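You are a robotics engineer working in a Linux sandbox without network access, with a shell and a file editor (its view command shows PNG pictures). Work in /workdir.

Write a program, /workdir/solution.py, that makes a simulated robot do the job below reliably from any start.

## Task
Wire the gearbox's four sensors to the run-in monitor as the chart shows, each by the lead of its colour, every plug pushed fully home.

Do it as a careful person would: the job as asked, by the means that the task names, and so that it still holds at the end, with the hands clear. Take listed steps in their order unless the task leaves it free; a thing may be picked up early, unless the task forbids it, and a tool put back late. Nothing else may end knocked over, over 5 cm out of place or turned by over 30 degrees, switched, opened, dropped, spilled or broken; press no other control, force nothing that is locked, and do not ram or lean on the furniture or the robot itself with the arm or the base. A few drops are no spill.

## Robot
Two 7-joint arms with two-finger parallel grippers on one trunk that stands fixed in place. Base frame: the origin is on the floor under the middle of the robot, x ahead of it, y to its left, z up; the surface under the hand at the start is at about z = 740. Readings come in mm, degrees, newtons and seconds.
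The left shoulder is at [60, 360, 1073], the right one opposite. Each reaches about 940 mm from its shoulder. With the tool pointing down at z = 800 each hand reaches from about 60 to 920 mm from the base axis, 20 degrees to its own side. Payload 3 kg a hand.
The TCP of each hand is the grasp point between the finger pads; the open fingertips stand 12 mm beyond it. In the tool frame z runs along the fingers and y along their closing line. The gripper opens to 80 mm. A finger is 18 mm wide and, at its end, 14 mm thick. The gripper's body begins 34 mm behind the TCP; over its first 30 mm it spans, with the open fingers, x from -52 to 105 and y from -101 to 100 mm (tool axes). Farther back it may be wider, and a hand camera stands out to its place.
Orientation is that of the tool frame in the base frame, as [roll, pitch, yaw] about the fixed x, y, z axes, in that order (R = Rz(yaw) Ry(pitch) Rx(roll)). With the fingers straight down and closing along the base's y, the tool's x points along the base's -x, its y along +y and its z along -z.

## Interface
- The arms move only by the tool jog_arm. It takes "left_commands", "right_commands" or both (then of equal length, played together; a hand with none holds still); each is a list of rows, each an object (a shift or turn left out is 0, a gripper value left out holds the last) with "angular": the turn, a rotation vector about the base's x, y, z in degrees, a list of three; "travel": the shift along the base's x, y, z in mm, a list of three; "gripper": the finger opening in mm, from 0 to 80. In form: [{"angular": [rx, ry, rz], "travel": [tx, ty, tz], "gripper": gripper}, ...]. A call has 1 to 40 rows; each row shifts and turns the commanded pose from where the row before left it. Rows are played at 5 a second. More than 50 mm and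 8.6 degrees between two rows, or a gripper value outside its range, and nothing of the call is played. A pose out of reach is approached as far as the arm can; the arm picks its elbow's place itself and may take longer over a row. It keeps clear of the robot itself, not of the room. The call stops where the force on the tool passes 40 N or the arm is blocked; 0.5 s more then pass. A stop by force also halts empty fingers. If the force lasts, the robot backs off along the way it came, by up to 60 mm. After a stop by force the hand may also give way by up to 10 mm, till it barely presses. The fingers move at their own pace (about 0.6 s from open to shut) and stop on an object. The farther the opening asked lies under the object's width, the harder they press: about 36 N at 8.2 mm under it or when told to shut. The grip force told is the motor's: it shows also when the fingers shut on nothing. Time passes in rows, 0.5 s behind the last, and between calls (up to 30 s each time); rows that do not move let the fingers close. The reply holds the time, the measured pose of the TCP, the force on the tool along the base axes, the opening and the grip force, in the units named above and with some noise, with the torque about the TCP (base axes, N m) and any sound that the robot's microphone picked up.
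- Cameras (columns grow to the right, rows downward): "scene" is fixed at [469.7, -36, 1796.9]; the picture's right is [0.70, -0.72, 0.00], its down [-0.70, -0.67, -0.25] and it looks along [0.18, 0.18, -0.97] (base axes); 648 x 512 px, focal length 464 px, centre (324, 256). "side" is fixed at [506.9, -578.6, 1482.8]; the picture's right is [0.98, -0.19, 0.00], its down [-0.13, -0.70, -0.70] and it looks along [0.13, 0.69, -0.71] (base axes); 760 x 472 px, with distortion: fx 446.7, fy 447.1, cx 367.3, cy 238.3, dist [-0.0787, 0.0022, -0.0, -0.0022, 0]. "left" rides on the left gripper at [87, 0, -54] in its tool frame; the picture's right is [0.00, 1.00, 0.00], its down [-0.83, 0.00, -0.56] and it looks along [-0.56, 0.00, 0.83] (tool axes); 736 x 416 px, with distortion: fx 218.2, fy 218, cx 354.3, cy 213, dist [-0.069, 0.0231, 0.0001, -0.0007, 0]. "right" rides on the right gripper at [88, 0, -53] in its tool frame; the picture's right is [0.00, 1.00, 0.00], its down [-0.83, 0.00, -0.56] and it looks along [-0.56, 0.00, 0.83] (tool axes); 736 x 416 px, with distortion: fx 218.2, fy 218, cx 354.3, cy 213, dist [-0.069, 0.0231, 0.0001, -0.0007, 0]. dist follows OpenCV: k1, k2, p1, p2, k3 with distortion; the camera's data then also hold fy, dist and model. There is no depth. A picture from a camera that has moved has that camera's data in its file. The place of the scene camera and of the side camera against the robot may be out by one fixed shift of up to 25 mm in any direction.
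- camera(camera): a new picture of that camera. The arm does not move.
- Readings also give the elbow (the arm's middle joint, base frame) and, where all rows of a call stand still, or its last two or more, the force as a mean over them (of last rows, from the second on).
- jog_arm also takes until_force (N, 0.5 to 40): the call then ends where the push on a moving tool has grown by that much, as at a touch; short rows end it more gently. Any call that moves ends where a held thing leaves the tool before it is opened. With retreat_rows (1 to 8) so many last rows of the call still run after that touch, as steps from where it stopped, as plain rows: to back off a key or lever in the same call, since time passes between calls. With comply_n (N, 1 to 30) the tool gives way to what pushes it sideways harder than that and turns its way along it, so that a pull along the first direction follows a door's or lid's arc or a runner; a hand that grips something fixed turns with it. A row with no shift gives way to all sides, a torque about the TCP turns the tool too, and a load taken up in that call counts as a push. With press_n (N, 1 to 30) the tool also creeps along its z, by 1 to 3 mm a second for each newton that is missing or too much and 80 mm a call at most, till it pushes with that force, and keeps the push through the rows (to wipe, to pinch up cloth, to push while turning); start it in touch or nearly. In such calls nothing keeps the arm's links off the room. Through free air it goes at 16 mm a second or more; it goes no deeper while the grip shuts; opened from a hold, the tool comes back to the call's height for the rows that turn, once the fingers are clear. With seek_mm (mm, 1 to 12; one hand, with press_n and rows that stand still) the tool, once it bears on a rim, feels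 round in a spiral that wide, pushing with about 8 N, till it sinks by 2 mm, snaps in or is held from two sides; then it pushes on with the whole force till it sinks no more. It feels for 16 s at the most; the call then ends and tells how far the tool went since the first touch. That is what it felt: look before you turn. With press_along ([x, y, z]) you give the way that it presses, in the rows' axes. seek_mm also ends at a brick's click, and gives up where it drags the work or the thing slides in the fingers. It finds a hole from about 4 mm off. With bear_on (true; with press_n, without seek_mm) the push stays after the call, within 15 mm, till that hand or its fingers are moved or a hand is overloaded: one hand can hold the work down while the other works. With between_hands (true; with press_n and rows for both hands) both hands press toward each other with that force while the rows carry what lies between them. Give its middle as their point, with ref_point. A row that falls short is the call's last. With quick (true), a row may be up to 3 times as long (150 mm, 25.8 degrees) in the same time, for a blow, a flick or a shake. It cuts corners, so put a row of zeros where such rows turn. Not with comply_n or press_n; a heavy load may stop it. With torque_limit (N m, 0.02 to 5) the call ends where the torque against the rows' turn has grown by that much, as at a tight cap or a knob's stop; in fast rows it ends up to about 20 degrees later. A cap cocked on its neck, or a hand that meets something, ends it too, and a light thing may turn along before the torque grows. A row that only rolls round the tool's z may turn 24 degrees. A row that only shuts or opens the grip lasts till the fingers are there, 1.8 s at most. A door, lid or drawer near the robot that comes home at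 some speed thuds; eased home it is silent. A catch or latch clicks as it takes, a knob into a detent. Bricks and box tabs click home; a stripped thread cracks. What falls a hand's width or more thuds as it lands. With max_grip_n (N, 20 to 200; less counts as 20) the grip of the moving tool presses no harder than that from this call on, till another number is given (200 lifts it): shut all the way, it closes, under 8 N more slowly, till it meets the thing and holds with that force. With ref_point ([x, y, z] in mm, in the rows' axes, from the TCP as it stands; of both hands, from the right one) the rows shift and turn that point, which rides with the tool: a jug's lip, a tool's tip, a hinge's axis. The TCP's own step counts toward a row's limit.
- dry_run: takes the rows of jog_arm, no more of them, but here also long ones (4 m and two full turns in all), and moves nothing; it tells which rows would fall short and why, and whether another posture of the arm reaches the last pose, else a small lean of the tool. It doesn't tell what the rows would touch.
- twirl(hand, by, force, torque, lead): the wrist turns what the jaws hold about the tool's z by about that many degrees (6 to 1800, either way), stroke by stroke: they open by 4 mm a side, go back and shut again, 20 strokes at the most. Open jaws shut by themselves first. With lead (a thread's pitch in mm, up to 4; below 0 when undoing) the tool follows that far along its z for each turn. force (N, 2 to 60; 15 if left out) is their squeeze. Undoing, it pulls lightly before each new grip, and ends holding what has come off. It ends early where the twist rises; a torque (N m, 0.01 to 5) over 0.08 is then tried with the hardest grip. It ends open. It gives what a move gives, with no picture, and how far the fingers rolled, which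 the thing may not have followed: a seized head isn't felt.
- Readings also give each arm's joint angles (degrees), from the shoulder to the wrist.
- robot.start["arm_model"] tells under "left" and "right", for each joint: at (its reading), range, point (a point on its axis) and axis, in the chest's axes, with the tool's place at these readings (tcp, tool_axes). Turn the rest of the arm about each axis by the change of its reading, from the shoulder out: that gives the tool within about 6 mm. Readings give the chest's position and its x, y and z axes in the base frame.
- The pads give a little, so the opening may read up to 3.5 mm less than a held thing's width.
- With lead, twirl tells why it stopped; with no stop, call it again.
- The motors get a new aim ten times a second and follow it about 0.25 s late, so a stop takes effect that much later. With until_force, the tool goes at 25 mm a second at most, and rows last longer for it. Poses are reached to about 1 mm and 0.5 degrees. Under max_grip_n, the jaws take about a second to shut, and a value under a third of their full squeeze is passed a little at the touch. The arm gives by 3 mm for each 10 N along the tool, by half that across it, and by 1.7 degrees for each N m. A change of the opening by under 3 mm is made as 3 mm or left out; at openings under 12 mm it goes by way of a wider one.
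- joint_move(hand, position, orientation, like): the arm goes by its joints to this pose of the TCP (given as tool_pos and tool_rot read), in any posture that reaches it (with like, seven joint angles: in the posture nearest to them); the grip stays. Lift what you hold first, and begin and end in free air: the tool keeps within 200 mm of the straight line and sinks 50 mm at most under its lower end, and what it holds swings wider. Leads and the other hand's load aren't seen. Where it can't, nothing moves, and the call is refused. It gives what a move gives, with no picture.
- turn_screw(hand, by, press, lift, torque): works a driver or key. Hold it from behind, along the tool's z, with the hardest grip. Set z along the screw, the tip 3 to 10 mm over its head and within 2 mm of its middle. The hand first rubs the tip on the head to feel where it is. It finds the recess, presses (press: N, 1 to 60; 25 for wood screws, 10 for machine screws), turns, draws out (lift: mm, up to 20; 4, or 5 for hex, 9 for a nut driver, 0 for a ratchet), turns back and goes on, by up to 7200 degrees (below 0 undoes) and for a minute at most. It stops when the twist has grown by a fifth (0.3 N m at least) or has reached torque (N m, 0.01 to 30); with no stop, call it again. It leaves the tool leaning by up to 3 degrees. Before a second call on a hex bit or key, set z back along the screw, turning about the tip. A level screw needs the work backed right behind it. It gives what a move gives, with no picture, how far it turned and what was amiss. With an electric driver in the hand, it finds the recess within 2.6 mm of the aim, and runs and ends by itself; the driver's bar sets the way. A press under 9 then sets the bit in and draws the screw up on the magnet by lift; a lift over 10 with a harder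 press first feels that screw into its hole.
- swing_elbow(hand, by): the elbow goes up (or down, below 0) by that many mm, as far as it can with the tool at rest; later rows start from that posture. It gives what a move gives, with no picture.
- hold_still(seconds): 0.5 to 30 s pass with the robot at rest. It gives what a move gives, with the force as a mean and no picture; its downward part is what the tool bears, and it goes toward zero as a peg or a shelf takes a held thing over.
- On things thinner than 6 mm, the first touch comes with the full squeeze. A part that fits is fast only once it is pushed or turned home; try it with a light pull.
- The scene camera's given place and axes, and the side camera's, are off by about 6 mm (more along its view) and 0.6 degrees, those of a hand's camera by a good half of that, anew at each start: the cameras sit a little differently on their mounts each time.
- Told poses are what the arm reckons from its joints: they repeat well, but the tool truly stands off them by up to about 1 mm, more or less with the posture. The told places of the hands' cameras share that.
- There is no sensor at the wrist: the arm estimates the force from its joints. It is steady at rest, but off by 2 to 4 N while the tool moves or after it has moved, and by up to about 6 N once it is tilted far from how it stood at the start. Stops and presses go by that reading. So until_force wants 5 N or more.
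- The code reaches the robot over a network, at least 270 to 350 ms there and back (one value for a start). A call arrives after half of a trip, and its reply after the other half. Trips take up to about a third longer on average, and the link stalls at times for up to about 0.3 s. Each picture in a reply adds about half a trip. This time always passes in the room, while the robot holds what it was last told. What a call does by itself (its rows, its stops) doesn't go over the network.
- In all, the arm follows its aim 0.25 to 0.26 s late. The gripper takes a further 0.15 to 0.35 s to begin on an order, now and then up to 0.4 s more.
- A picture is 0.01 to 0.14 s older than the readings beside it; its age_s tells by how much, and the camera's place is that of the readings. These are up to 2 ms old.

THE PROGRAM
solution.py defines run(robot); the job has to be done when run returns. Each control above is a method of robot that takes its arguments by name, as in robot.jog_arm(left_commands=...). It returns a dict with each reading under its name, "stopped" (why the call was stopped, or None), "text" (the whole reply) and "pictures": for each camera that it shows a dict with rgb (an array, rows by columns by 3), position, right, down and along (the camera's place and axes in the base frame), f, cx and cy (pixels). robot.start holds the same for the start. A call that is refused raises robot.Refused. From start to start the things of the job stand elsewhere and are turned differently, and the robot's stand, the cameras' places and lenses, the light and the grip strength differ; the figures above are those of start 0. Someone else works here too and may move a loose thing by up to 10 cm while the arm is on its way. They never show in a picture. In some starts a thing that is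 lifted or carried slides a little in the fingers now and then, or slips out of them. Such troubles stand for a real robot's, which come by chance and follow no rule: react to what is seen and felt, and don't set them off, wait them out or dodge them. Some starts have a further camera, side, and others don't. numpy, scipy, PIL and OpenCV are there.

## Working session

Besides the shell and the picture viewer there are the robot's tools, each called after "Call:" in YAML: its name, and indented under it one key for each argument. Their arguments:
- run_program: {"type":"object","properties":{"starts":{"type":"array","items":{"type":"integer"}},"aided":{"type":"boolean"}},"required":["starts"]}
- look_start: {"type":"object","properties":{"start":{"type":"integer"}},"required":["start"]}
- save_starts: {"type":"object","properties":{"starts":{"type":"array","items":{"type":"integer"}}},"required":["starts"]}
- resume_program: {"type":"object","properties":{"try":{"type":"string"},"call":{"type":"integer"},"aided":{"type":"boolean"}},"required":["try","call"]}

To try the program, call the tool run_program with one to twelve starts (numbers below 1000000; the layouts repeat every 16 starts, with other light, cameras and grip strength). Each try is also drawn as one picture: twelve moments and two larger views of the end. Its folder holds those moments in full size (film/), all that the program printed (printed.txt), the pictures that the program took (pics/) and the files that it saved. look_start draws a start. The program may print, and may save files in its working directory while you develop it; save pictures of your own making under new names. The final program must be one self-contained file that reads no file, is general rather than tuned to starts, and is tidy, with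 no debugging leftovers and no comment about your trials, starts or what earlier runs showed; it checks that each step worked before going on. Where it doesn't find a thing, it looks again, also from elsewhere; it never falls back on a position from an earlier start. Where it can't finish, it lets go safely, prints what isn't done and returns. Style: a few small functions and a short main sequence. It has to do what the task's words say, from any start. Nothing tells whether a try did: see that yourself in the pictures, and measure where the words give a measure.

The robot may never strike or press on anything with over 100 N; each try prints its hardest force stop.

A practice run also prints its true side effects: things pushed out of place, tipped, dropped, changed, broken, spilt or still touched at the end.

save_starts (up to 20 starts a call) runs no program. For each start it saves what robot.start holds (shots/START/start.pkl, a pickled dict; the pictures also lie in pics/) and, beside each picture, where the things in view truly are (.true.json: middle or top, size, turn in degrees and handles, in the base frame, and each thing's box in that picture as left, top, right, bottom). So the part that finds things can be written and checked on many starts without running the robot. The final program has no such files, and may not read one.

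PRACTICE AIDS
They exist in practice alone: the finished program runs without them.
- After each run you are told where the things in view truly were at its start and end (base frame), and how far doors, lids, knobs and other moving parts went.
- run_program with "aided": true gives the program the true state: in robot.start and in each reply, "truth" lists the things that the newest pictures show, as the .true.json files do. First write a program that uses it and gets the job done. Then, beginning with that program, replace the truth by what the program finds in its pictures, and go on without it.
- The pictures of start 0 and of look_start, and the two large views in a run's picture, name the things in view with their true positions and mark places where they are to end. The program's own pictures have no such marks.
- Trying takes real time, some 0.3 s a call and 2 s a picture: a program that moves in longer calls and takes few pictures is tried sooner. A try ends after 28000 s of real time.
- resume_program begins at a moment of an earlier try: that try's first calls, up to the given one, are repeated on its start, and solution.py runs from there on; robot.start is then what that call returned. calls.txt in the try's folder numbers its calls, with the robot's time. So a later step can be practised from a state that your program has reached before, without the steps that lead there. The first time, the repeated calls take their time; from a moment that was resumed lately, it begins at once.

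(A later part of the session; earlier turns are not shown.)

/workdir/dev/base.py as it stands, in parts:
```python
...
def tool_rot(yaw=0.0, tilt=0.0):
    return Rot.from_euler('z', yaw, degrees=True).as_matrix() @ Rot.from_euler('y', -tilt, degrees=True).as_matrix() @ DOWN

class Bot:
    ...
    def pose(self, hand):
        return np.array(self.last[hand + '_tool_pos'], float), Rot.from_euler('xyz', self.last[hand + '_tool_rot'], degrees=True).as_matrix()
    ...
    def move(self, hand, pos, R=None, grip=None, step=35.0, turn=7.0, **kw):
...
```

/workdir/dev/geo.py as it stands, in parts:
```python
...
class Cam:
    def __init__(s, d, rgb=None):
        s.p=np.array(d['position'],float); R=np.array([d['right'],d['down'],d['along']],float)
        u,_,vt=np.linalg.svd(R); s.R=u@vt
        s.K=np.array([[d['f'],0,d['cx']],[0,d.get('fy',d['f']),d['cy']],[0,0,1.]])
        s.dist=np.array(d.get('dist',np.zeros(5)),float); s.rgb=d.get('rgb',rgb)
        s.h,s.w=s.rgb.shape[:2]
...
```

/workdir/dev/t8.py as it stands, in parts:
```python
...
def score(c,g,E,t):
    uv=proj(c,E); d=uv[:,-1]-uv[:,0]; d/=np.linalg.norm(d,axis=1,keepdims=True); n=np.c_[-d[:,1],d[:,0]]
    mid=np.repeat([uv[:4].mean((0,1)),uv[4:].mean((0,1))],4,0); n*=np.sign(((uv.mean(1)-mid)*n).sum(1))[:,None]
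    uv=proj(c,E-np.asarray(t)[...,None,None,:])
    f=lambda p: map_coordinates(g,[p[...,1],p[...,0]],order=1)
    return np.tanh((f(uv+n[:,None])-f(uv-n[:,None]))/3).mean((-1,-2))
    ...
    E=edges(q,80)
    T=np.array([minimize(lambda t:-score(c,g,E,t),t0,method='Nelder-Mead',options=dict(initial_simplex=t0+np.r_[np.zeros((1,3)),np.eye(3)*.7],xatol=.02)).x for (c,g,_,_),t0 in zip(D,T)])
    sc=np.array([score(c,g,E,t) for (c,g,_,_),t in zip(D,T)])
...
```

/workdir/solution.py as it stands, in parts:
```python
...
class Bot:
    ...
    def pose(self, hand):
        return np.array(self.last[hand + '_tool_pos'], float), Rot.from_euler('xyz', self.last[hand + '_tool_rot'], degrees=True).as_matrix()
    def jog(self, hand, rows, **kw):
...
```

View /workdir/v/a.png

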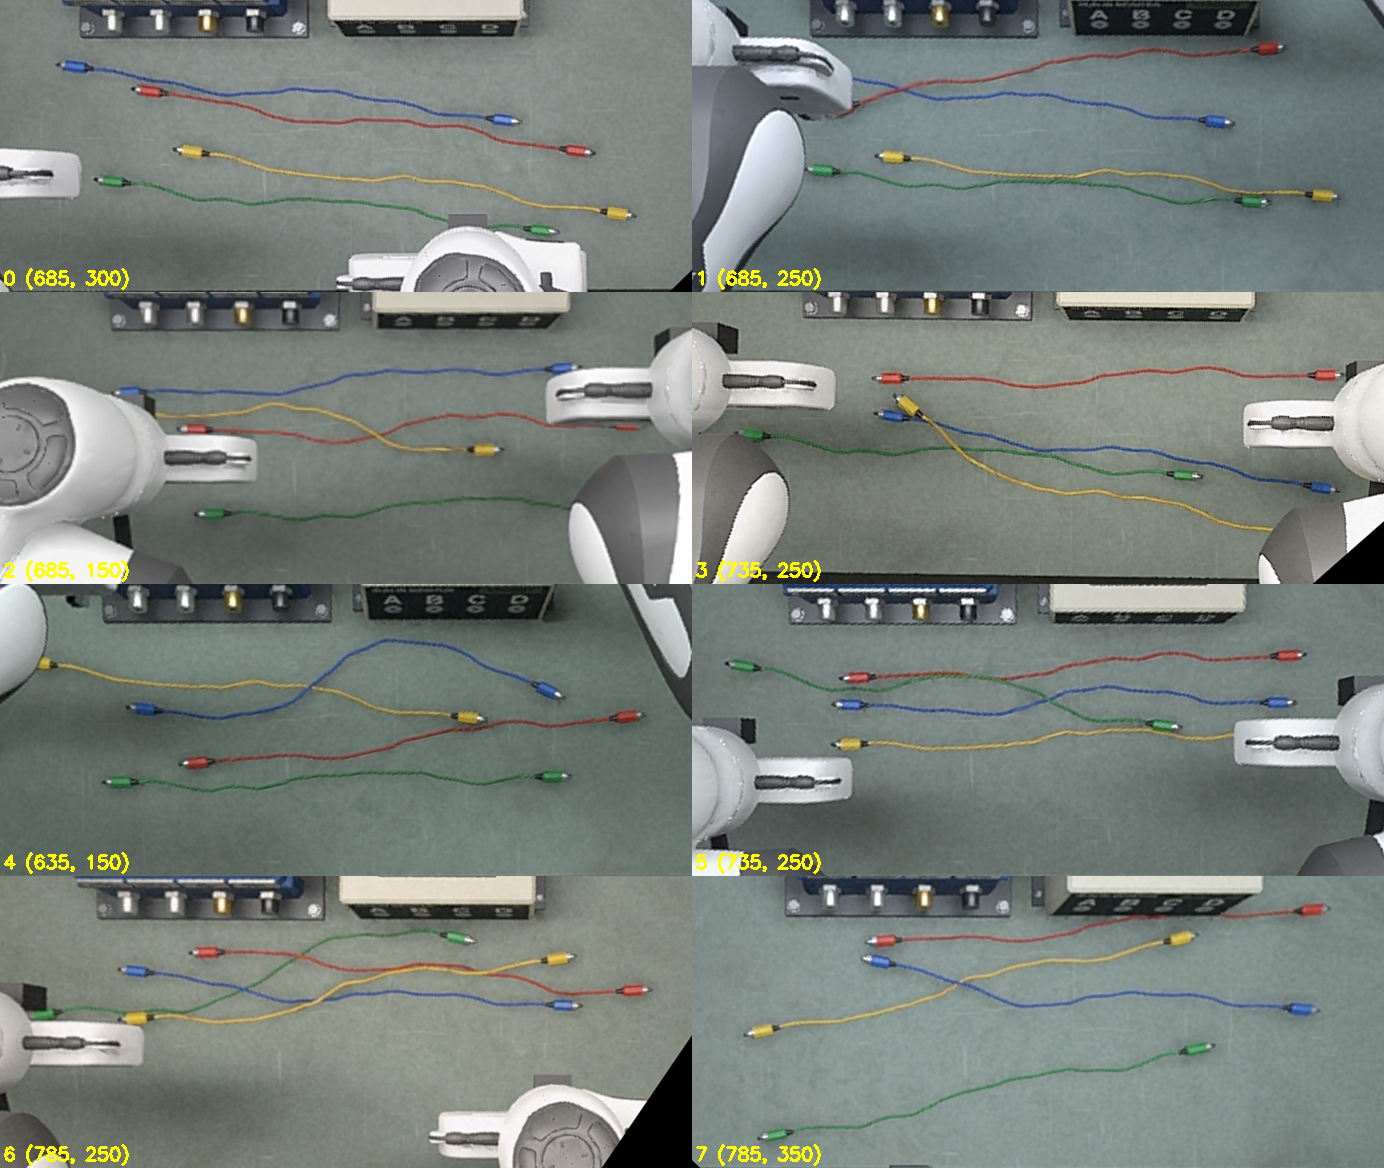

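View /workdir/v/b.png

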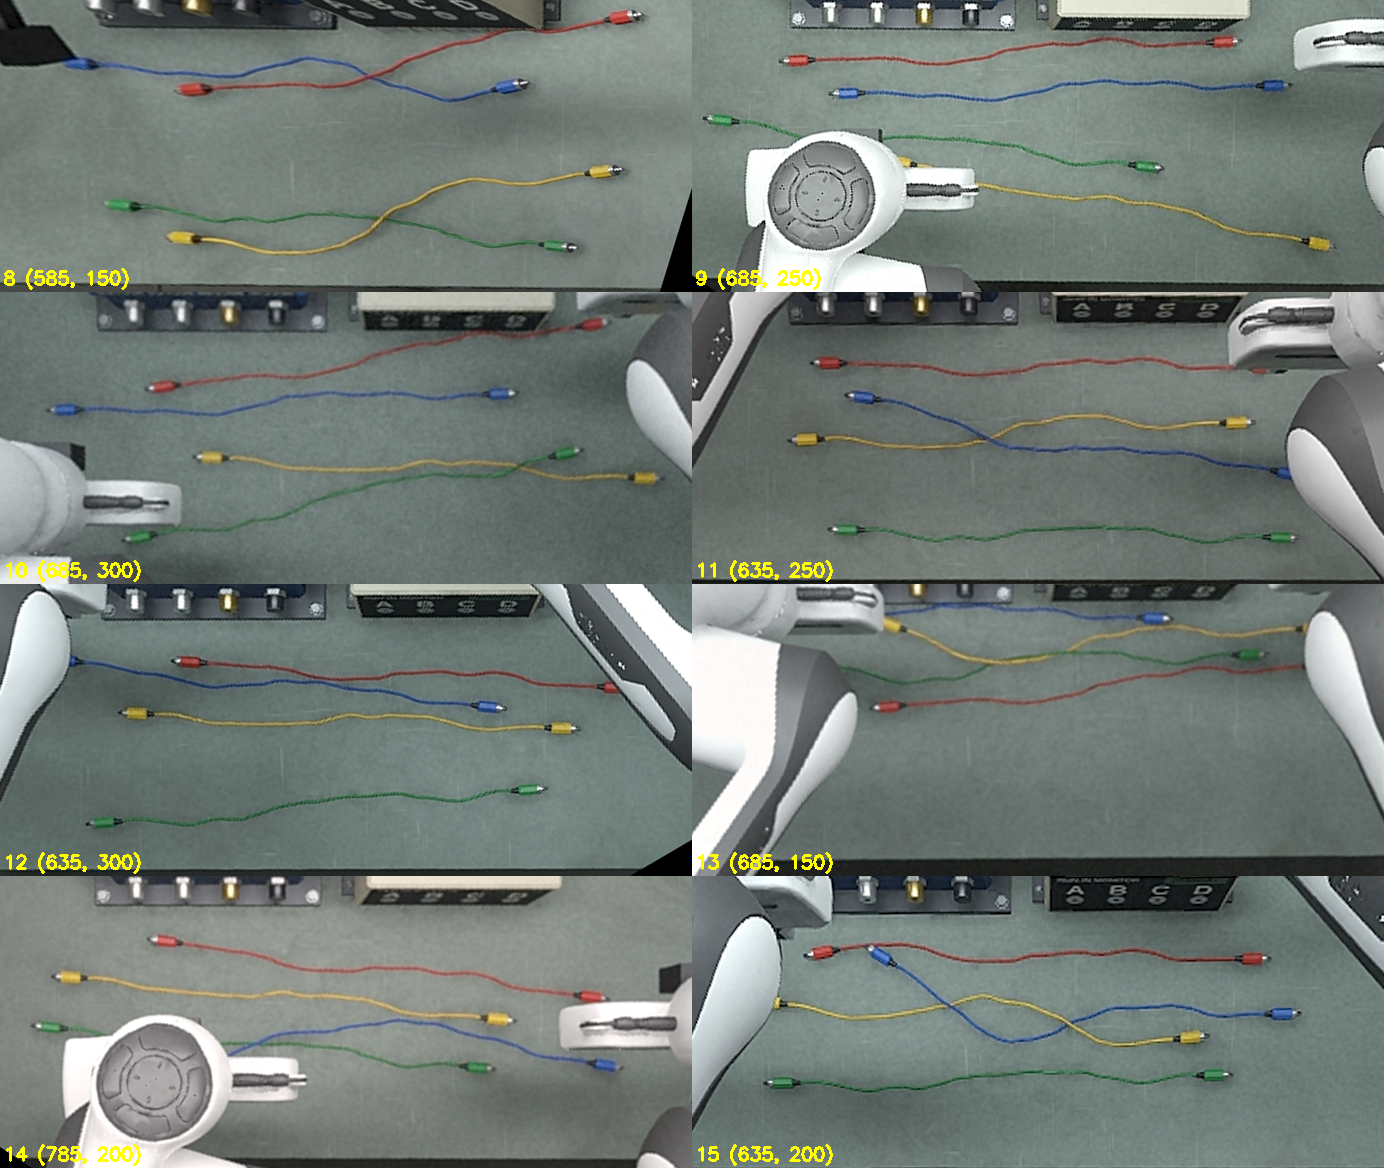

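```bash
cd /workdir; cat dev/base.py > solution.py; cat >> solution.py <<'EOF'

def dry(b, h, way):
    p0, R0 = b.pose(h); y0 = 0; t0 = 0; rows = []
    for p, yaw, tilt in way:
        n = 2 if abs(yaw - y0) > 90 else 1
        for k in range(1, n + 1):
            R = tool_rot(y0 + (yaw - y0) * k / n, t0 + (tilt - t0) * k / n)
            rows.append({'travel': ((np.array(p) - p0) / n).tolist(), 'angular': Rot.from_matrix(R @ R0.T).as_rotvec(degrees=True).tolist()}); R0 = R
        p0 = np.array(p, float); y0 = yaw; t0 = tilt
    return b.robot.dry_run(**{h + '_commands': rows})

def run(robot):
    b = Bot(robot)
    b.move('left', [400, 500, 1050], tool_rot(0, 0))
    b.move('right', [480, -200, 1000], tool_rot(0, 0))
    r = dry(b, 'right', [([600, -50, 880], -90, 0), ([600, -50, 756], -90, 30)]); print({k: v for k, v in r.items()})
    r = dry(b, 'right', [([600, 50, 880], -150, 0), ([600, 50, 756], -150, 30)]); print({k: v for k, v in r.items()})
    r = dry(b, 'right', [([700, 118, 830], 0, 30), ([765, 118, 793], 0, 30)]); print(r['text'])
    r = dry(b, 'right', [([700, 218, 830], 0, 30), ([795, 218, 793], 0, 30)]); print(r['text'])
    t = time.time()
    for x, y in [(350, -300), (350, -100), (500, -300), (500, -50), (650, -300), (650, -150), (650, 0), (650, 100), (780, -200), (760, -25)]:
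        print((x, y), [(yaw, dry(b, 'right', [([x, y, 880], yaw, 0), ([x, y, 756], yaw, 30)])['text'][:22]) for yaw in (-45, -90, -110, -130, 90)])
    print(time.time() - t)
EOF
```

```text
(no output)
```

Call:
run_program:
  starts: [7]

```text
start 7: the program ran to its end; ended at 20 s after 56 calls; force stops 0; side effects: none; picture: runs/008_start7/film.png
truly, at the start (base frame, mm): red lead middle [774.0, 85.0, 743.0]; red plug middle [752.0, 369.0, 747.0], turned 5.0 degrees; red plug middle [795.0, -199.0, 747.0], turned 5.0 degrees; blue lead middle [683.0, 98.0, 743.0]; blue plug middle [725.0, 376.0, 747.0], turned -10.0 degrees; blue plug middle [663.0, -185.0, 747.0], turned -5.0 degrees; yellow lead middle [694.0, 253.0, 743.0]; yellow plug middle [632.0, 530.0, 747.0], turned 13.0 degrees; yellow plug middle [757.0, -25.0, 747.0], turned 13.0 degrees; green lead middle [552.0, 232.0, 743.0]; green plug middle [495.0, 511.0, 747.0], turned 12.0 degrees; green plug middle [610.0, -46.0, 747.0], turned 12.0 degrees
truly, at the end (base frame, mm): red lead middle [774.0, 85.0, 743.0]; red plug middle [752.0, 369.0, 747.0], turned 5.0 degrees; red plug middle [795.0, -199.0, 747.0], turned 5.0 degrees; blue lead middle [683.0, 98.0, 743.0]; blue plug middle [725.0, 376.0, 747.0], turned -10.0 degrees; blue plug middle [663.0, -185.0, 747.0], turned -5.0 degrees; yellow lead middle [694.0, 253.0, 743.0]; yellow plug middle [632.0, 530.0, 747.0], turned 13.0 degrees; yellow plug middle [757.0, -25.0, 747.0], turned 13.0 degrees; green lead middle [552.0, 232.0, 743.0]; green plug middle [495.0, 511.0, 747.0], turned 12.0 degrees; green plug middle [610.0, -46.0, 747.0], turned 12.0 degrees
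{'stopped': None, 'text': 'every row is in reach', 'every row is in reach': '', 'pictures': {}}
{'stopped': None, 'text': 'right hand would fall short: row 2, 3 (row 2: joint 7 at its end (1 is at the shoulder); short by 53.0 mm and 27.0 degrees; another posture of the arm reaches the last pose)', 'right hand would fall short': 'row 2, 3 (row 2: joint 7 at its end (1 is at the shoulder); short by 53.0 mm and 27.0 degrees; another posture of the arm reaches the last pose)', 'pictures': {}}
every row is in reach
right hand would fall short: row 2 (row 2: the arm is stretched; short by 91.0 mm and 0.0 degrees; no clear posture reaches the last pose from here)
(350, -300) [(-45, 'every row is in reach'), (-90, 'every row is in reach'), (-110, 'every row is in reach'), (-130, 'every row is in reach'), (90, 'every row is in reach')]
(350, -100) [(-45, 'every row is in reach'), (-90, 'every row is in reach'), (-110, 'every row is in reach'), (-130, 'right hand would fall '), (90, 'every row is in reach')]
(500, -300) [(-45, 'every row is in reach'), (-90, 'every row is in reach'), (-110, 'every row is in reach'), (-130, 'every row is in reach'), (90, 'every row is in reach')]
(500, -50) [(-45, 'every row is in reach'), (-90, 'every row is in reach'), (-110, 'every row is in reach'), (-130, 'right hand would fall '), (90, 'every row is in reach')]
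(650, -300) [(-45, 'every row is in reach'), (-90, 'every row is in reach'), (-110, 'every row is in reach'), (-130, 'every row is in reach'), (90, 'every row is in reach')]
(650, -150) [(-45, 'every row is in reach'), (-90, 'every row is in reach'), (-110, 'every row is in reach'), (-130, 'right hand would fall '), (90, 'every row is in reach')]
(650, 0) [(-45, 'every row is in reach'), (-90, 'every row is in reach'), (-110, 'right hand would fall '), (-130, 'right hand would fall '), (90, 'every row is in reach')]
(650, 100) [(-45, 'every row is in reach'), (-90, 'right hand would fall '), (-110, 'right hand would fall '), (-130, 'right hand would fall '), (90, 'every row is in reach')]
(780, -200) [(-45, 'every row is in reach'), (-90, 'every row is in reach'), (-110, 'right hand would fall '), (-130, 'right hand would fall '), (90, 'every row is in reach')]
(760, -25) [(-45, 'every row is in reach'), (-90, 'right hand would fall '), (-110, 'right hand would fall '), (-130, 'right hand would fall '), (90, 'every row is in reach')]
10.114569902420044
```

```bash
cd /workdir; cat > dev/p1.py <<'EOF'
"""Wire the gearbox's four sensors to the run-in monitor as the chart shows.

Lengths are in mm and angles in degrees.  A hand's pose is [x, y, z, yaw, tilt]: at yaw 0
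its camera is on the robot's side, and a tilt swings the fingers forward, away from the camera.
"""
import itertools
from dataclasses import dataclass, field

import cv2
import numpy as np
from scipy import ndimage, optimize
from scipy.spatial.transform import Rotation

UP = np.array([0.0, 0.0, 1.0])
OUTWARD = {'left': 1, 'right': -1}
HUES = {'red': 0, 'yellow': 43, 'green': 134, 'blue': 220}
BENCH = 740.0
SOCKET_HEIGHT = 45.0
OPEN = 80.0


class Trouble(Exception):
    """A step did not work."""


# ---------------------------------------------------------------- geometry

def way(yaw):
    """The level unit vector with this heading."""
    return np.array([np.cos(np.radians(yaw)), np.sin(np.radians(yaw)), 0.0])


def wrap(angle):
    return (angle + 180) % 360 - 180


def tool_axes(yaw, tilt):
    return Rotation.from_euler('ZY', [yaw, 180 - tilt], degrees=True).as_matrix()


def pose_of(point, yaw, tilt):
    return np.array([*point, yaw, tilt], float)


def raised(pose, by):
    return pose + [0, 0, by, 0, 0]


def grid(*ranges):
    """All combinations of the values, one to a row."""
    return np.stack(np.meshgrid(*ranges, indexing='ij'), -1).reshape(-1, len(ranges))


def climb(score, start, step):
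    """The local maximum of score near start, and its value."""
    simplex = np.asarray(start, float) + np.vstack([np.zeros(len(step)), np.diag(step)])
    best = optimize.minimize(lambda x: -score(x), start, method='Nelder-Mead',
                             options={'initial_simplex': simplex, 'xatol': 0.03, 'fatol': 1e-4})
    return best.x, -best.fun


# ---------------------------------------------------------------- cameras

class View:
    """A picture and its camera, corrected by mount: a shift in its own axes and a roll."""

    def __init__(self, picture, mount=(0, 0, 0, 0)):
        told = Rotation.from_matrix([picture['right'], picture['down'], picture['along']]).as_matrix()
        self.place = picture['position'] + np.asarray(mount[:3], float) @ told
        self.axes = Rotation.from_euler('z', mount[3], degrees=True).as_matrix() @ told
        self.focal = np.array([picture['f'], picture.get('fy', picture['f'])])
        self.centre = np.array([picture['cx'], picture['cy']])
        self.dist = picture.get('dist', np.zeros(5))
        self.rgb = np.asarray(picture['rgb'], np.float32)

    def pixels(self, points):
        x, y, depth = np.moveaxis((points - self.place) @ self.axes.T, -1, 0)
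        x, y = (np.clip(c / np.maximum(depth, 1e-3), -4, 4) for c in (x, y))
        k1, k2, p1, p2, k3 = self.dist
        r2 = x * x + y * y
        gain = 1 + r2 * (k1 + r2 * (k2 + r2 * k3))
        bent = np.stack([x * gain + 2 * p1 * x * y + p2 * (r2 + 2 * x * x),
                         y * gain + 2 * p2 * x * y + p1 * (r2 + 2 * y * y)], -1)
        return bent * self.focal + self.centre

    def read(self, layer, points):
        """The values of a picture-sized layer where the points are seen."""
        return sample(layer, self.pixels(points))

    def grey(self, blur):
        return cv2.GaussianBlur(np.sqrt(self.rgb.mean(2)), (0, 0), blur)


def sample(layer, pixels):
    if layer.ndim == 3:
        return np.stack([sample(layer[..., c], pixels) for c in range(layer.shape[2])], -1)
    return ndimage.map_coordinates(layer, [pixels[..., 1], pixels[..., 0]], order=1)


def edge_normals(edges, inside):
    """Unit normals, pointing away from inside, of edges given as (edge, point along it, pixel)."""
    along = edges[:, -1] - edges[:, 0]
    normals = along[:, ::-1] * [1, -1] / np.linalg.norm(along, axis=1, keepdims=True)
    return (normals * np.sign(((edges.mean(1) - inside) * normals).sum(1))[:, None])[:, None]


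def pad_edges():
    """Points along the outline of the two open black finger pads, in the tool frame."""
    near, far, top, tip, inner, outer = 8.9, -10.3, -3.6, 10.25, OPEN / 2 + 2.5, OPEN / 2 + 9.35
    corners = np.array([[near, inner, tip], [near, outer, tip], [near, outer, top],
                        [far, outer, top], [far, inner, top]])
    t = np.linspace(0.15, 0.85, 8)[:, None]
    edges = corners[:-1, None] * (1 - t) + corners[1:, None] * t
    return np.concatenate([edges, edges * [1, -1, 1]])


def fit_mount(shots):
    """How a hand camera sits on its mount, from (picture, tcp, tool axes) with open fingers."""
    seen = []
    for picture, tcp, axes in shots:
        view = View(picture)
        points = tcp + pad_edges() @ axes.T
        outline = view.pixels(points)
        inside = outline.reshape(2, -1, 2).mean(1).repeat(4, 0)
        seen.append((view, view.grey(1.0), points, edge_normals(outline, inside)))

    def contrast(shift, roll=0.0):
        total = 0
        for view, grey, points, normals in seen:
            local = (points - view.place) @ view.axes.T - np.asarray(shift)[..., None, None, :]
            local = local @ Rotation.from_euler('z', roll, degrees=True).as_matrix().T
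            outline = view.pixels(view.place + local @ view.axes)
            step = sample(grey, outline + normals) - sample(grey, outline - normals)
            total = total + np.tanh(step / 3).mean((-1, -2))
        return total / len(seen)

    shifts = grid(np.arange(-12, 12.1, 1), np.arange(-12, 12.1, 1), np.arange(-12, 12.1, 2))
    start = shifts[contrast(shifts).argmax()]
    mount, fit = climb(lambda m: contrast(m[:3], m[3]), [*start, 0], [0.7, 0.7, 1.0, 0.3])
    if fit < 0.3:
        raise Trouble('the finger pads are not seen')
    return mount


# ---------------------------------------------------------------- arms

class Arm:
    def __init__(self, robot, side):
        self.robot, self.side = robot, side
        self.reply = robot.start
        self.mount = np.zeros(4)
        self.shots = []
        self.yaw = 0.0

    def reading(self, name):
        return np.array(self.reply[f'{self.side}_{name}'], float)

    def axes(self):
        return Rotation.from_euler('xyz', self.reading('tool_rot'), degrees=True).as_matrix()

    def pose(self):
        x_axis, y_axis, z_axis = self.axes().T
        self.yaw += wrap(np.degrees(np.arctan2(-y_axis[0], y_axis[1])) - self.yaw)
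        return pose_of(self.reading('tool_pos'), self.yaw, np.degrees(np.arctan2(-x_axis[2], -z_axis[2])))

    def rows(self, poses, step, turn):
        """Rows that lead through the poses, at most step mm and turn degrees each."""
        here, axes, rows = self.pose(), self.axes(), []
        for goal in poses:
            change = goal - here
            count = int(max(np.linalg.norm(change[:3]) / step, np.linalg.norm(change[3:]) / turn)) + 1
            for k in range(1, count + 1):
                turned = tool_axes(*(here + change * k / count)[3:])
                rows.append({'travel': (change[:3] / count).tolist(),
                             'angular': Rotation.from_matrix(turned @ axes.T).as_rotvec(degrees=True).tolist()})
                axes = turned
            here = goal
        return rows

    def jog(self, rows, **options):
        self.reply = self.robot.jog_arm(**{f'{self.side}_commands': rows}, **options)
        self.pose()
        return self.reply

    def move(self, *poses, grip=None, step=35.0, turn=7.5):
        rows = self.rows(poses, step, turn) + [{}, {}]
        if grip is not None:
            rows[0]['gripper'] = grip
        for first in range(0, len(rows), 20):
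            if self.jog(rows[first:first + 20])['stopped']:
                raise Trouble(f"the {self.side} arm {self.reply['stopped']}")
        if np.abs(self.pose() - poses[-1]).max() > 6:
            raise Trouble(f'the {self.side} arm fell short of its goal')

    def reaches(self, poses):
        reply = self.robot.dry_run(**{f'{self.side}_commands': self.rows(poses, 400, 60)})
        return 'fall short' not in reply['text']

    def look(self, calibrate=False):
        picture = self.robot.camera(camera=self.side)['pictures'][self.side]
        if calibrate:
            self.shots.append((picture, self.reading('tool_pos'), self.axes()))
            self.mount = fit_mount(self.shots)
        return View(picture, self.mount)


# ---------------------------------------------------------------- gearbox and monitor

@dataclass
class Unit:
    """A box with a row of four sockets.  Its own axes: into it, to the left, up from the bench."""
    name: str
    pitch: float
    blocks: list            # (front, back, middle, half width, height); the first is the housing
    tilts: tuple            # tilts of the hand that let it push a plug home here
    origin: np.ndarray = None
    yaw: float = 0.0

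    def at(self, local):
        return self.origin + np.asarray(local, float) @ np.array([way(self.yaw), way(self.yaw + 90), UP])

    def socket(self, index):
        return self.at([0, (1.5 - index) * self.pitch, SOCKET_HEIGHT])


def new_units():
    bosses = [(0, 25, middle, 13, 58) for middle in (90, 30, -30, -90)]
    gearbox = Unit('gearbox', 60.0, [(25, 125, 0, 121, 122), (19, 131, 0, 130, 93), (0, 150, 0, 149, 15),
                                     (60, 90, 0, 157, 65), (52, 98, 0, 24, 168), (63, 87, 0, 108, 132),
                                     *bosses], (12, 20, 30))
    monitor = Unit('monitor', 52.0, [(0, 128, 0, 115, 118), (8, 120, 0, 132, 8)], (30,))
    return gearbox, monitor


def bench_colour(view):
    """The commonest colour just in front of the camera, where the bench is."""
    height, width = view.rgb.shape[:2]
    return np.median(view.rgb[:height // 2, width // 4:3 * width // 4].reshape(-1, 3), 0) + 1


def find_housing(unit, view):
    """Place the unit roughly by its top: the gearbox's is blue, the monitor's pale."""
    front, back, _, half, height = unit.blocks[0]
    cell = 4.0
    xs, ys = np.arange(450, 1100, cell), np.arange(-650, 750, cell)
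    points = grid(xs, ys, [BENCH + height]).reshape(len(xs), len(ys), 3)
    red, green, blue = np.moveaxis(view.read(view.rgb, points) / bench_colour(view), -1, 0)
    top = (blue > 1.35 * green) & (blue > 1.9 * red) if unit.name == 'gearbox' else (red > 1.25) & (red > blue)
    inner = np.array([back - front, 2 * half]) // cell
    share = [ndimage.uniform_filter(top.astype(float), size.astype(int), mode='constant') * size.prod()
             for size in (inner, inner + 12)]
    fit = share[0] / inner.prod() - (share[1] - share[0]) / ((inner + 12).prod() - inner.prod())
    i, j = np.unravel_index(fit.argmax(), fit.shape)
    unit.origin, unit.yaw = np.array([xs[i] - (front + back) / 2, ys[j], BENCH]), 0.0
    return fit[i, j] > 0.4


def hole_fit(view, grey, centres, yaw):
    """How much each centre on an upright face looks like a dark hole in a lighter ring."""
    offsets = grid(np.arange(-4.2, 4.3, 0.7), np.arange(-4.2, 4.3, 0.7))
    offsets = offsets[np.hypot(*offsets.T) < 4.3]
    pattern = np.tanh((np.hypot(*offsets.T) - 3.1) / 0.7)
    pattern = (pattern - pattern.mean()) / pattern.std()
    seen = view.read(grey, centres[..., None, :] + offsets @ [way(yaw + 90), UP])
    return (seen * pattern).mean(-1) / (seen.std(-1) + 0.1)


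def find_sockets(unit, view, reach):
    """Fit the row of sockets within reach mm of where the unit is thought to be."""
    grey = view.grey(0.6)

    def fit(shifts, turn):
        row = np.outer((1.5 - np.arange(4)) * unit.pitch, way(unit.yaw + turn + 90))
        centres = unit.origin + SOCKET_HEIGHT * UP + np.asarray(shifts)[..., None, :] + row
        return hole_fit(view, grey, centres, unit.yaw + turn)

    span = np.linspace(-reach, reach, 17)
    shifts = grid(span, span, [-2, 0, 2])
    scores = np.array([fit(shifts, turn).mean(-1) for turn in (-4, 0, 4)])
    starts = [[*shifts[k], 4 * t - 4] for t, k in enumerate(scores.argmax(1))]
    best, _ = max((climb(lambda x: fit(x[:3], x[3]).mean(), start, [1, 1, 1, 1]) for start in starts),
                  key=lambda found: found[1])
    each = np.sort(fit(best[:3], best[3]))
    unit.found = (best, each)
    if each[1] < 0.6 or each[0] < 0.2 or abs(best[2]) > 6:
        return False
    unit.origin, unit.yaw = unit.origin + best[:3], unit.yaw + best[3]
    return True


def locate(arm, unit):
    """Find a unit from above, then measure its sockets from two nearer places."""
    for x, y in ((430, 200), (480, 80), (380, 320), (530, 260)):
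        arm.move(pose_of([x, y * OUTWARD[arm.side], 1060], 0, 15), grip=OPEN)
        if not find_housing(unit, arm.look(calibrate=True)):
            continue
        arm.move(pose_of(unit.at([-95, 0, 115]), unit.yaw, 30))
        if not find_sockets(unit, arm.look(calibrate=True), 16):
            continue
        arm.move(pose_of(unit.at([-45, 0, 90]), unit.yaw, 30))
        found = find_sockets(unit, arm.look(calibrate=True), 3)
        arm.move(pose_of(unit.at([-95, 0, 150]), unit.yaw, 20))
        if found:
            return
    raise Trouble(f'the {unit.name} is not found')
EOF
cat > dev/tail1.py <<'EOF'


def run(robot):
    import pickle
    arms = [Arm(robot, s) for s in OUTWARD]
    log = []
    look = Arm.look
    def looking(self, calibrate=False):
        pic = self.robot.camera(camera=self.side)
        class R:
            def camera(s, camera): return pic
        real, self.robot = self.robot, R()
        try: v = look(self, calibrate)
        finally: self.robot = real
        log.append((self.side, pic['pictures'][self.side], self.reading('tool_pos'), self.axes(), self.mount.copy(), pic.get('truth')))
        return v
    Arm.look = looking
    fs = find_sockets
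    def finding(unit, view, reach):
        ok = fs(unit, view, reach); print(unit.name, ok, np.round(unit.origin, 1), round(unit.yaw, 2), np.round(unit.found[0], 1), np.round(unit.found[1], 2)); return ok
    globals()['find_sockets'] = finding
    units = new_units()
    try:
        for arm, unit in zip(arms, units):
            locate(arm, unit)
            print(arm.side, np.round(arm.mount, 2))
            arm.move(pose_of(unit.at([-126, 100 * OUTWARD[arm.side], 270]), 0, -12))
        for arm, unit in zip(arms, units):
            arm.look()
        for arm, unit in zip(arms, units):
            plugs = [t for t in log[-1][5] + log[-2][5] if 'plug' in t['name'] and (t['centre'][1] - units[0].origin[1] + 155) * OUTWARD[arm.side] > 0] if arm is arms[0] else plugs2
            if arm is arms[0]: plugs2 = [t for t in log[-1][5] + log[-2][5] if 'plug' in t['name'] and (t['centre'][1] - units[0].origin[1] + 155) < 0]
            home = arm.pose()
            for t in list({t['name']: t for t in plugs}.values())[:2]:
                yaw = 70 * OUTWARD[arm.side]
                arm.move(pose_of(np.array([*t['centre'][:2], 885]) + 50 * way(yaw), yaw, 0), grip=24)
                arm.look()
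            arm.move(home, grip=OPEN)
        arms[1].move(pose_of(units[1].at([-60, 130, 270]), 0, 50))
        arms[1].look()
    except Trouble as e:
        print('TROUBLE', e)
    Arm.look = look; globals()['find_sockets'] = fs
    pickle.dump((log, [(u.origin, u.yaw) for u in units]), open('log.pkl', 'wb'))
EOF
cat dev/p1.py dev/tail1.py > solution.py
```

```text
(no output)
```

Call:
run_program:
  starts: [0,7]
  aided: true

```text
start 0: the program ran to its end; ended at 51 s after 30 calls; force stops 0; side effects: none; picture: runs/009_start0/film.png
truly, at the start (base frame, mm): red lead middle [574.0, 77.0, 743.0]; red plug middle [614.0, 358.0, 747.0], turned -8.0 degrees; red plug middle [535.0, -205.0, 747.0], turned -8.0 degrees; blue lead middle [611.0, 174.0, 743.0]; blue plug middle [647.0, 457.0, 747.0], turned -7.0 degrees; blue plug middle [576.0, -108.0, 747.0], turned -7.0 degrees; yellow lead middle [493.0, 22.0, 743.0]; yellow plug middle [535.0, 304.0, 747.0], turned -8.0 degrees; yellow plug middle [451.0, -259.0, 747.0], turned -8.0 degrees; green lead middle [463.0, 125.0, 743.0]; green plug middle [496.0, 408.0, 747.0], turned -6.0 degrees; green plug middle [430.0, -158.0, 747.0], turned -6.0 degrees
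truly, at the end (base frame, mm): red lead middle [574.0, 77.0, 743.0]; red plug middle [614.0, 358.0, 747.0], turned -8.0 degrees; red plug middle [535.0, -205.0, 747.0], turned -8.0 degrees; blue lead middle [611.0, 174.0, 743.0]; blue plug middle [647.0, 457.0, 747.0], turned -7.0 degrees; blue plug middle [576.0, -108.0, 747.0], turned -7.0 degrees; yellow lead middle [493.0, 22.0, 743.0]; yellow plug middle [535.0, 304.0, 747.0], turned -8.0 degrees; yellow plug middle [451.0, -259.0, 747.0], turned -8.0 degrees; green lead middle [463.0, 125.0, 743.0]; green plug middle [496.0, 408.0, 747.0], turned -6.0 degrees; green plug middle [430.0, -158.0, 747.0], turned -6.0 degrees
gearbox True [685.  300.6 740.2] -0.03 [-2.   2.6  0.2 -0. ] [0.69 0.9  0.92 0.92]
gearbox True [684.9 300.3 739.9] 0.55 [-0.1 -0.3 -0.3  0.6] [0.74 0.92 0.94 0.94]
left [-1.93 -0.25 -2.36 -0.16]
monitor True [684.6  -9.5 739.9] -1.2 [ 6.6  4.5 -0.1 -1.2] [0.91 0.91 0.92 0.93]
monitor True [678.9  -5.2 741.2] -1.99 [-5.7  4.3  1.3 -0.8] [0.71 0.75 0.86 0.87]
right [ 3.44  4.67 -0.93 -1.23]

start 7: the program ran to its end; ended at 50 s after 30 calls; force stops 0; side effects: none; picture: runs/009_start7/film.png
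truly, at the start (base frame, mm): red lead middle [774.0, 85.0, 743.0]; red plug middle [752.0, 369.0, 747.0], turned 5.0 degrees; red plug middle [795.0, -199.0, 747.0], turned 5.0 degrees; blue lead middle [683.0, 98.0, 743.0]; blue plug middle [725.0, 376.0, 747.0], turned -10.0 degrees; blue plug middle [663.0, -185.0, 747.0], turned -5.0 degrees; yellow lead middle [694.0, 253.0, 743.0]; yellow plug middle [632.0, 530.0, 747.0], turned 13.0 degrees; yellow plug middle [757.0, -25.0, 747.0], turned 13.0 degrees; green lead middle [552.0, 232.0, 743.0]; green plug middle [495.0, 511.0, 747.0], turned 12.0 degrees; green plug middle [610.0, -46.0, 747.0], turned 12.0 degrees
truly, at the end (base frame, mm): red lead middle [774.0, 85.0, 743.0]; red plug middle [752.0, 369.0, 747.0], turned 5.0 degrees; red plug middle [795.0, -199.0, 747.0], turned 5.0 degrees; blue lead middle [683.0, 98.0, 743.0]; blue plug middle [725.0, 376.0, 747.0], turned -10.0 degrees; blue plug middle [663.0, -185.0, 747.0], turned -5.0 degrees; yellow lead middle [694.0, 253.0, 743.0]; yellow plug middle [632.0, 530.0, 747.0], turned 13.0 degrees; yellow plug middle [757.0, -25.0, 747.0], turned 13.0 degrees; green lead middle [552.0, 232.0, 743.0]; green plug middle [495.0, 511.0, 747.0], turned 12.0 degrees; green plug middle [610.0, -46.0, 747.0], turned 12.0 degrees
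gearbox True [785.4 348.9 739.6] -0.36 [-1.6 14.9 -0.4 -0.4] [0.59 0.88 0.91 0.91]
gearbox True [785.  349.3 739.7] -0.25 [-0.3  0.4  0.1  0.1] [0.65 0.9  0.92 0.92]
left [-0.84 -0.02  2.12  0.09]
monitor True [784.7  38.3 740.1] -0.2 [10.7  8.3  0.1 -0.2] [0.9  0.9  0.9  0.91]
monitor True [784.9  38.9 740.7] -0.33 [ 0.2  0.6  0.6 -0.1] [0.92 0.93 0.93 0.93]
right [-1.42  3.27 -9.84  0.12]
```

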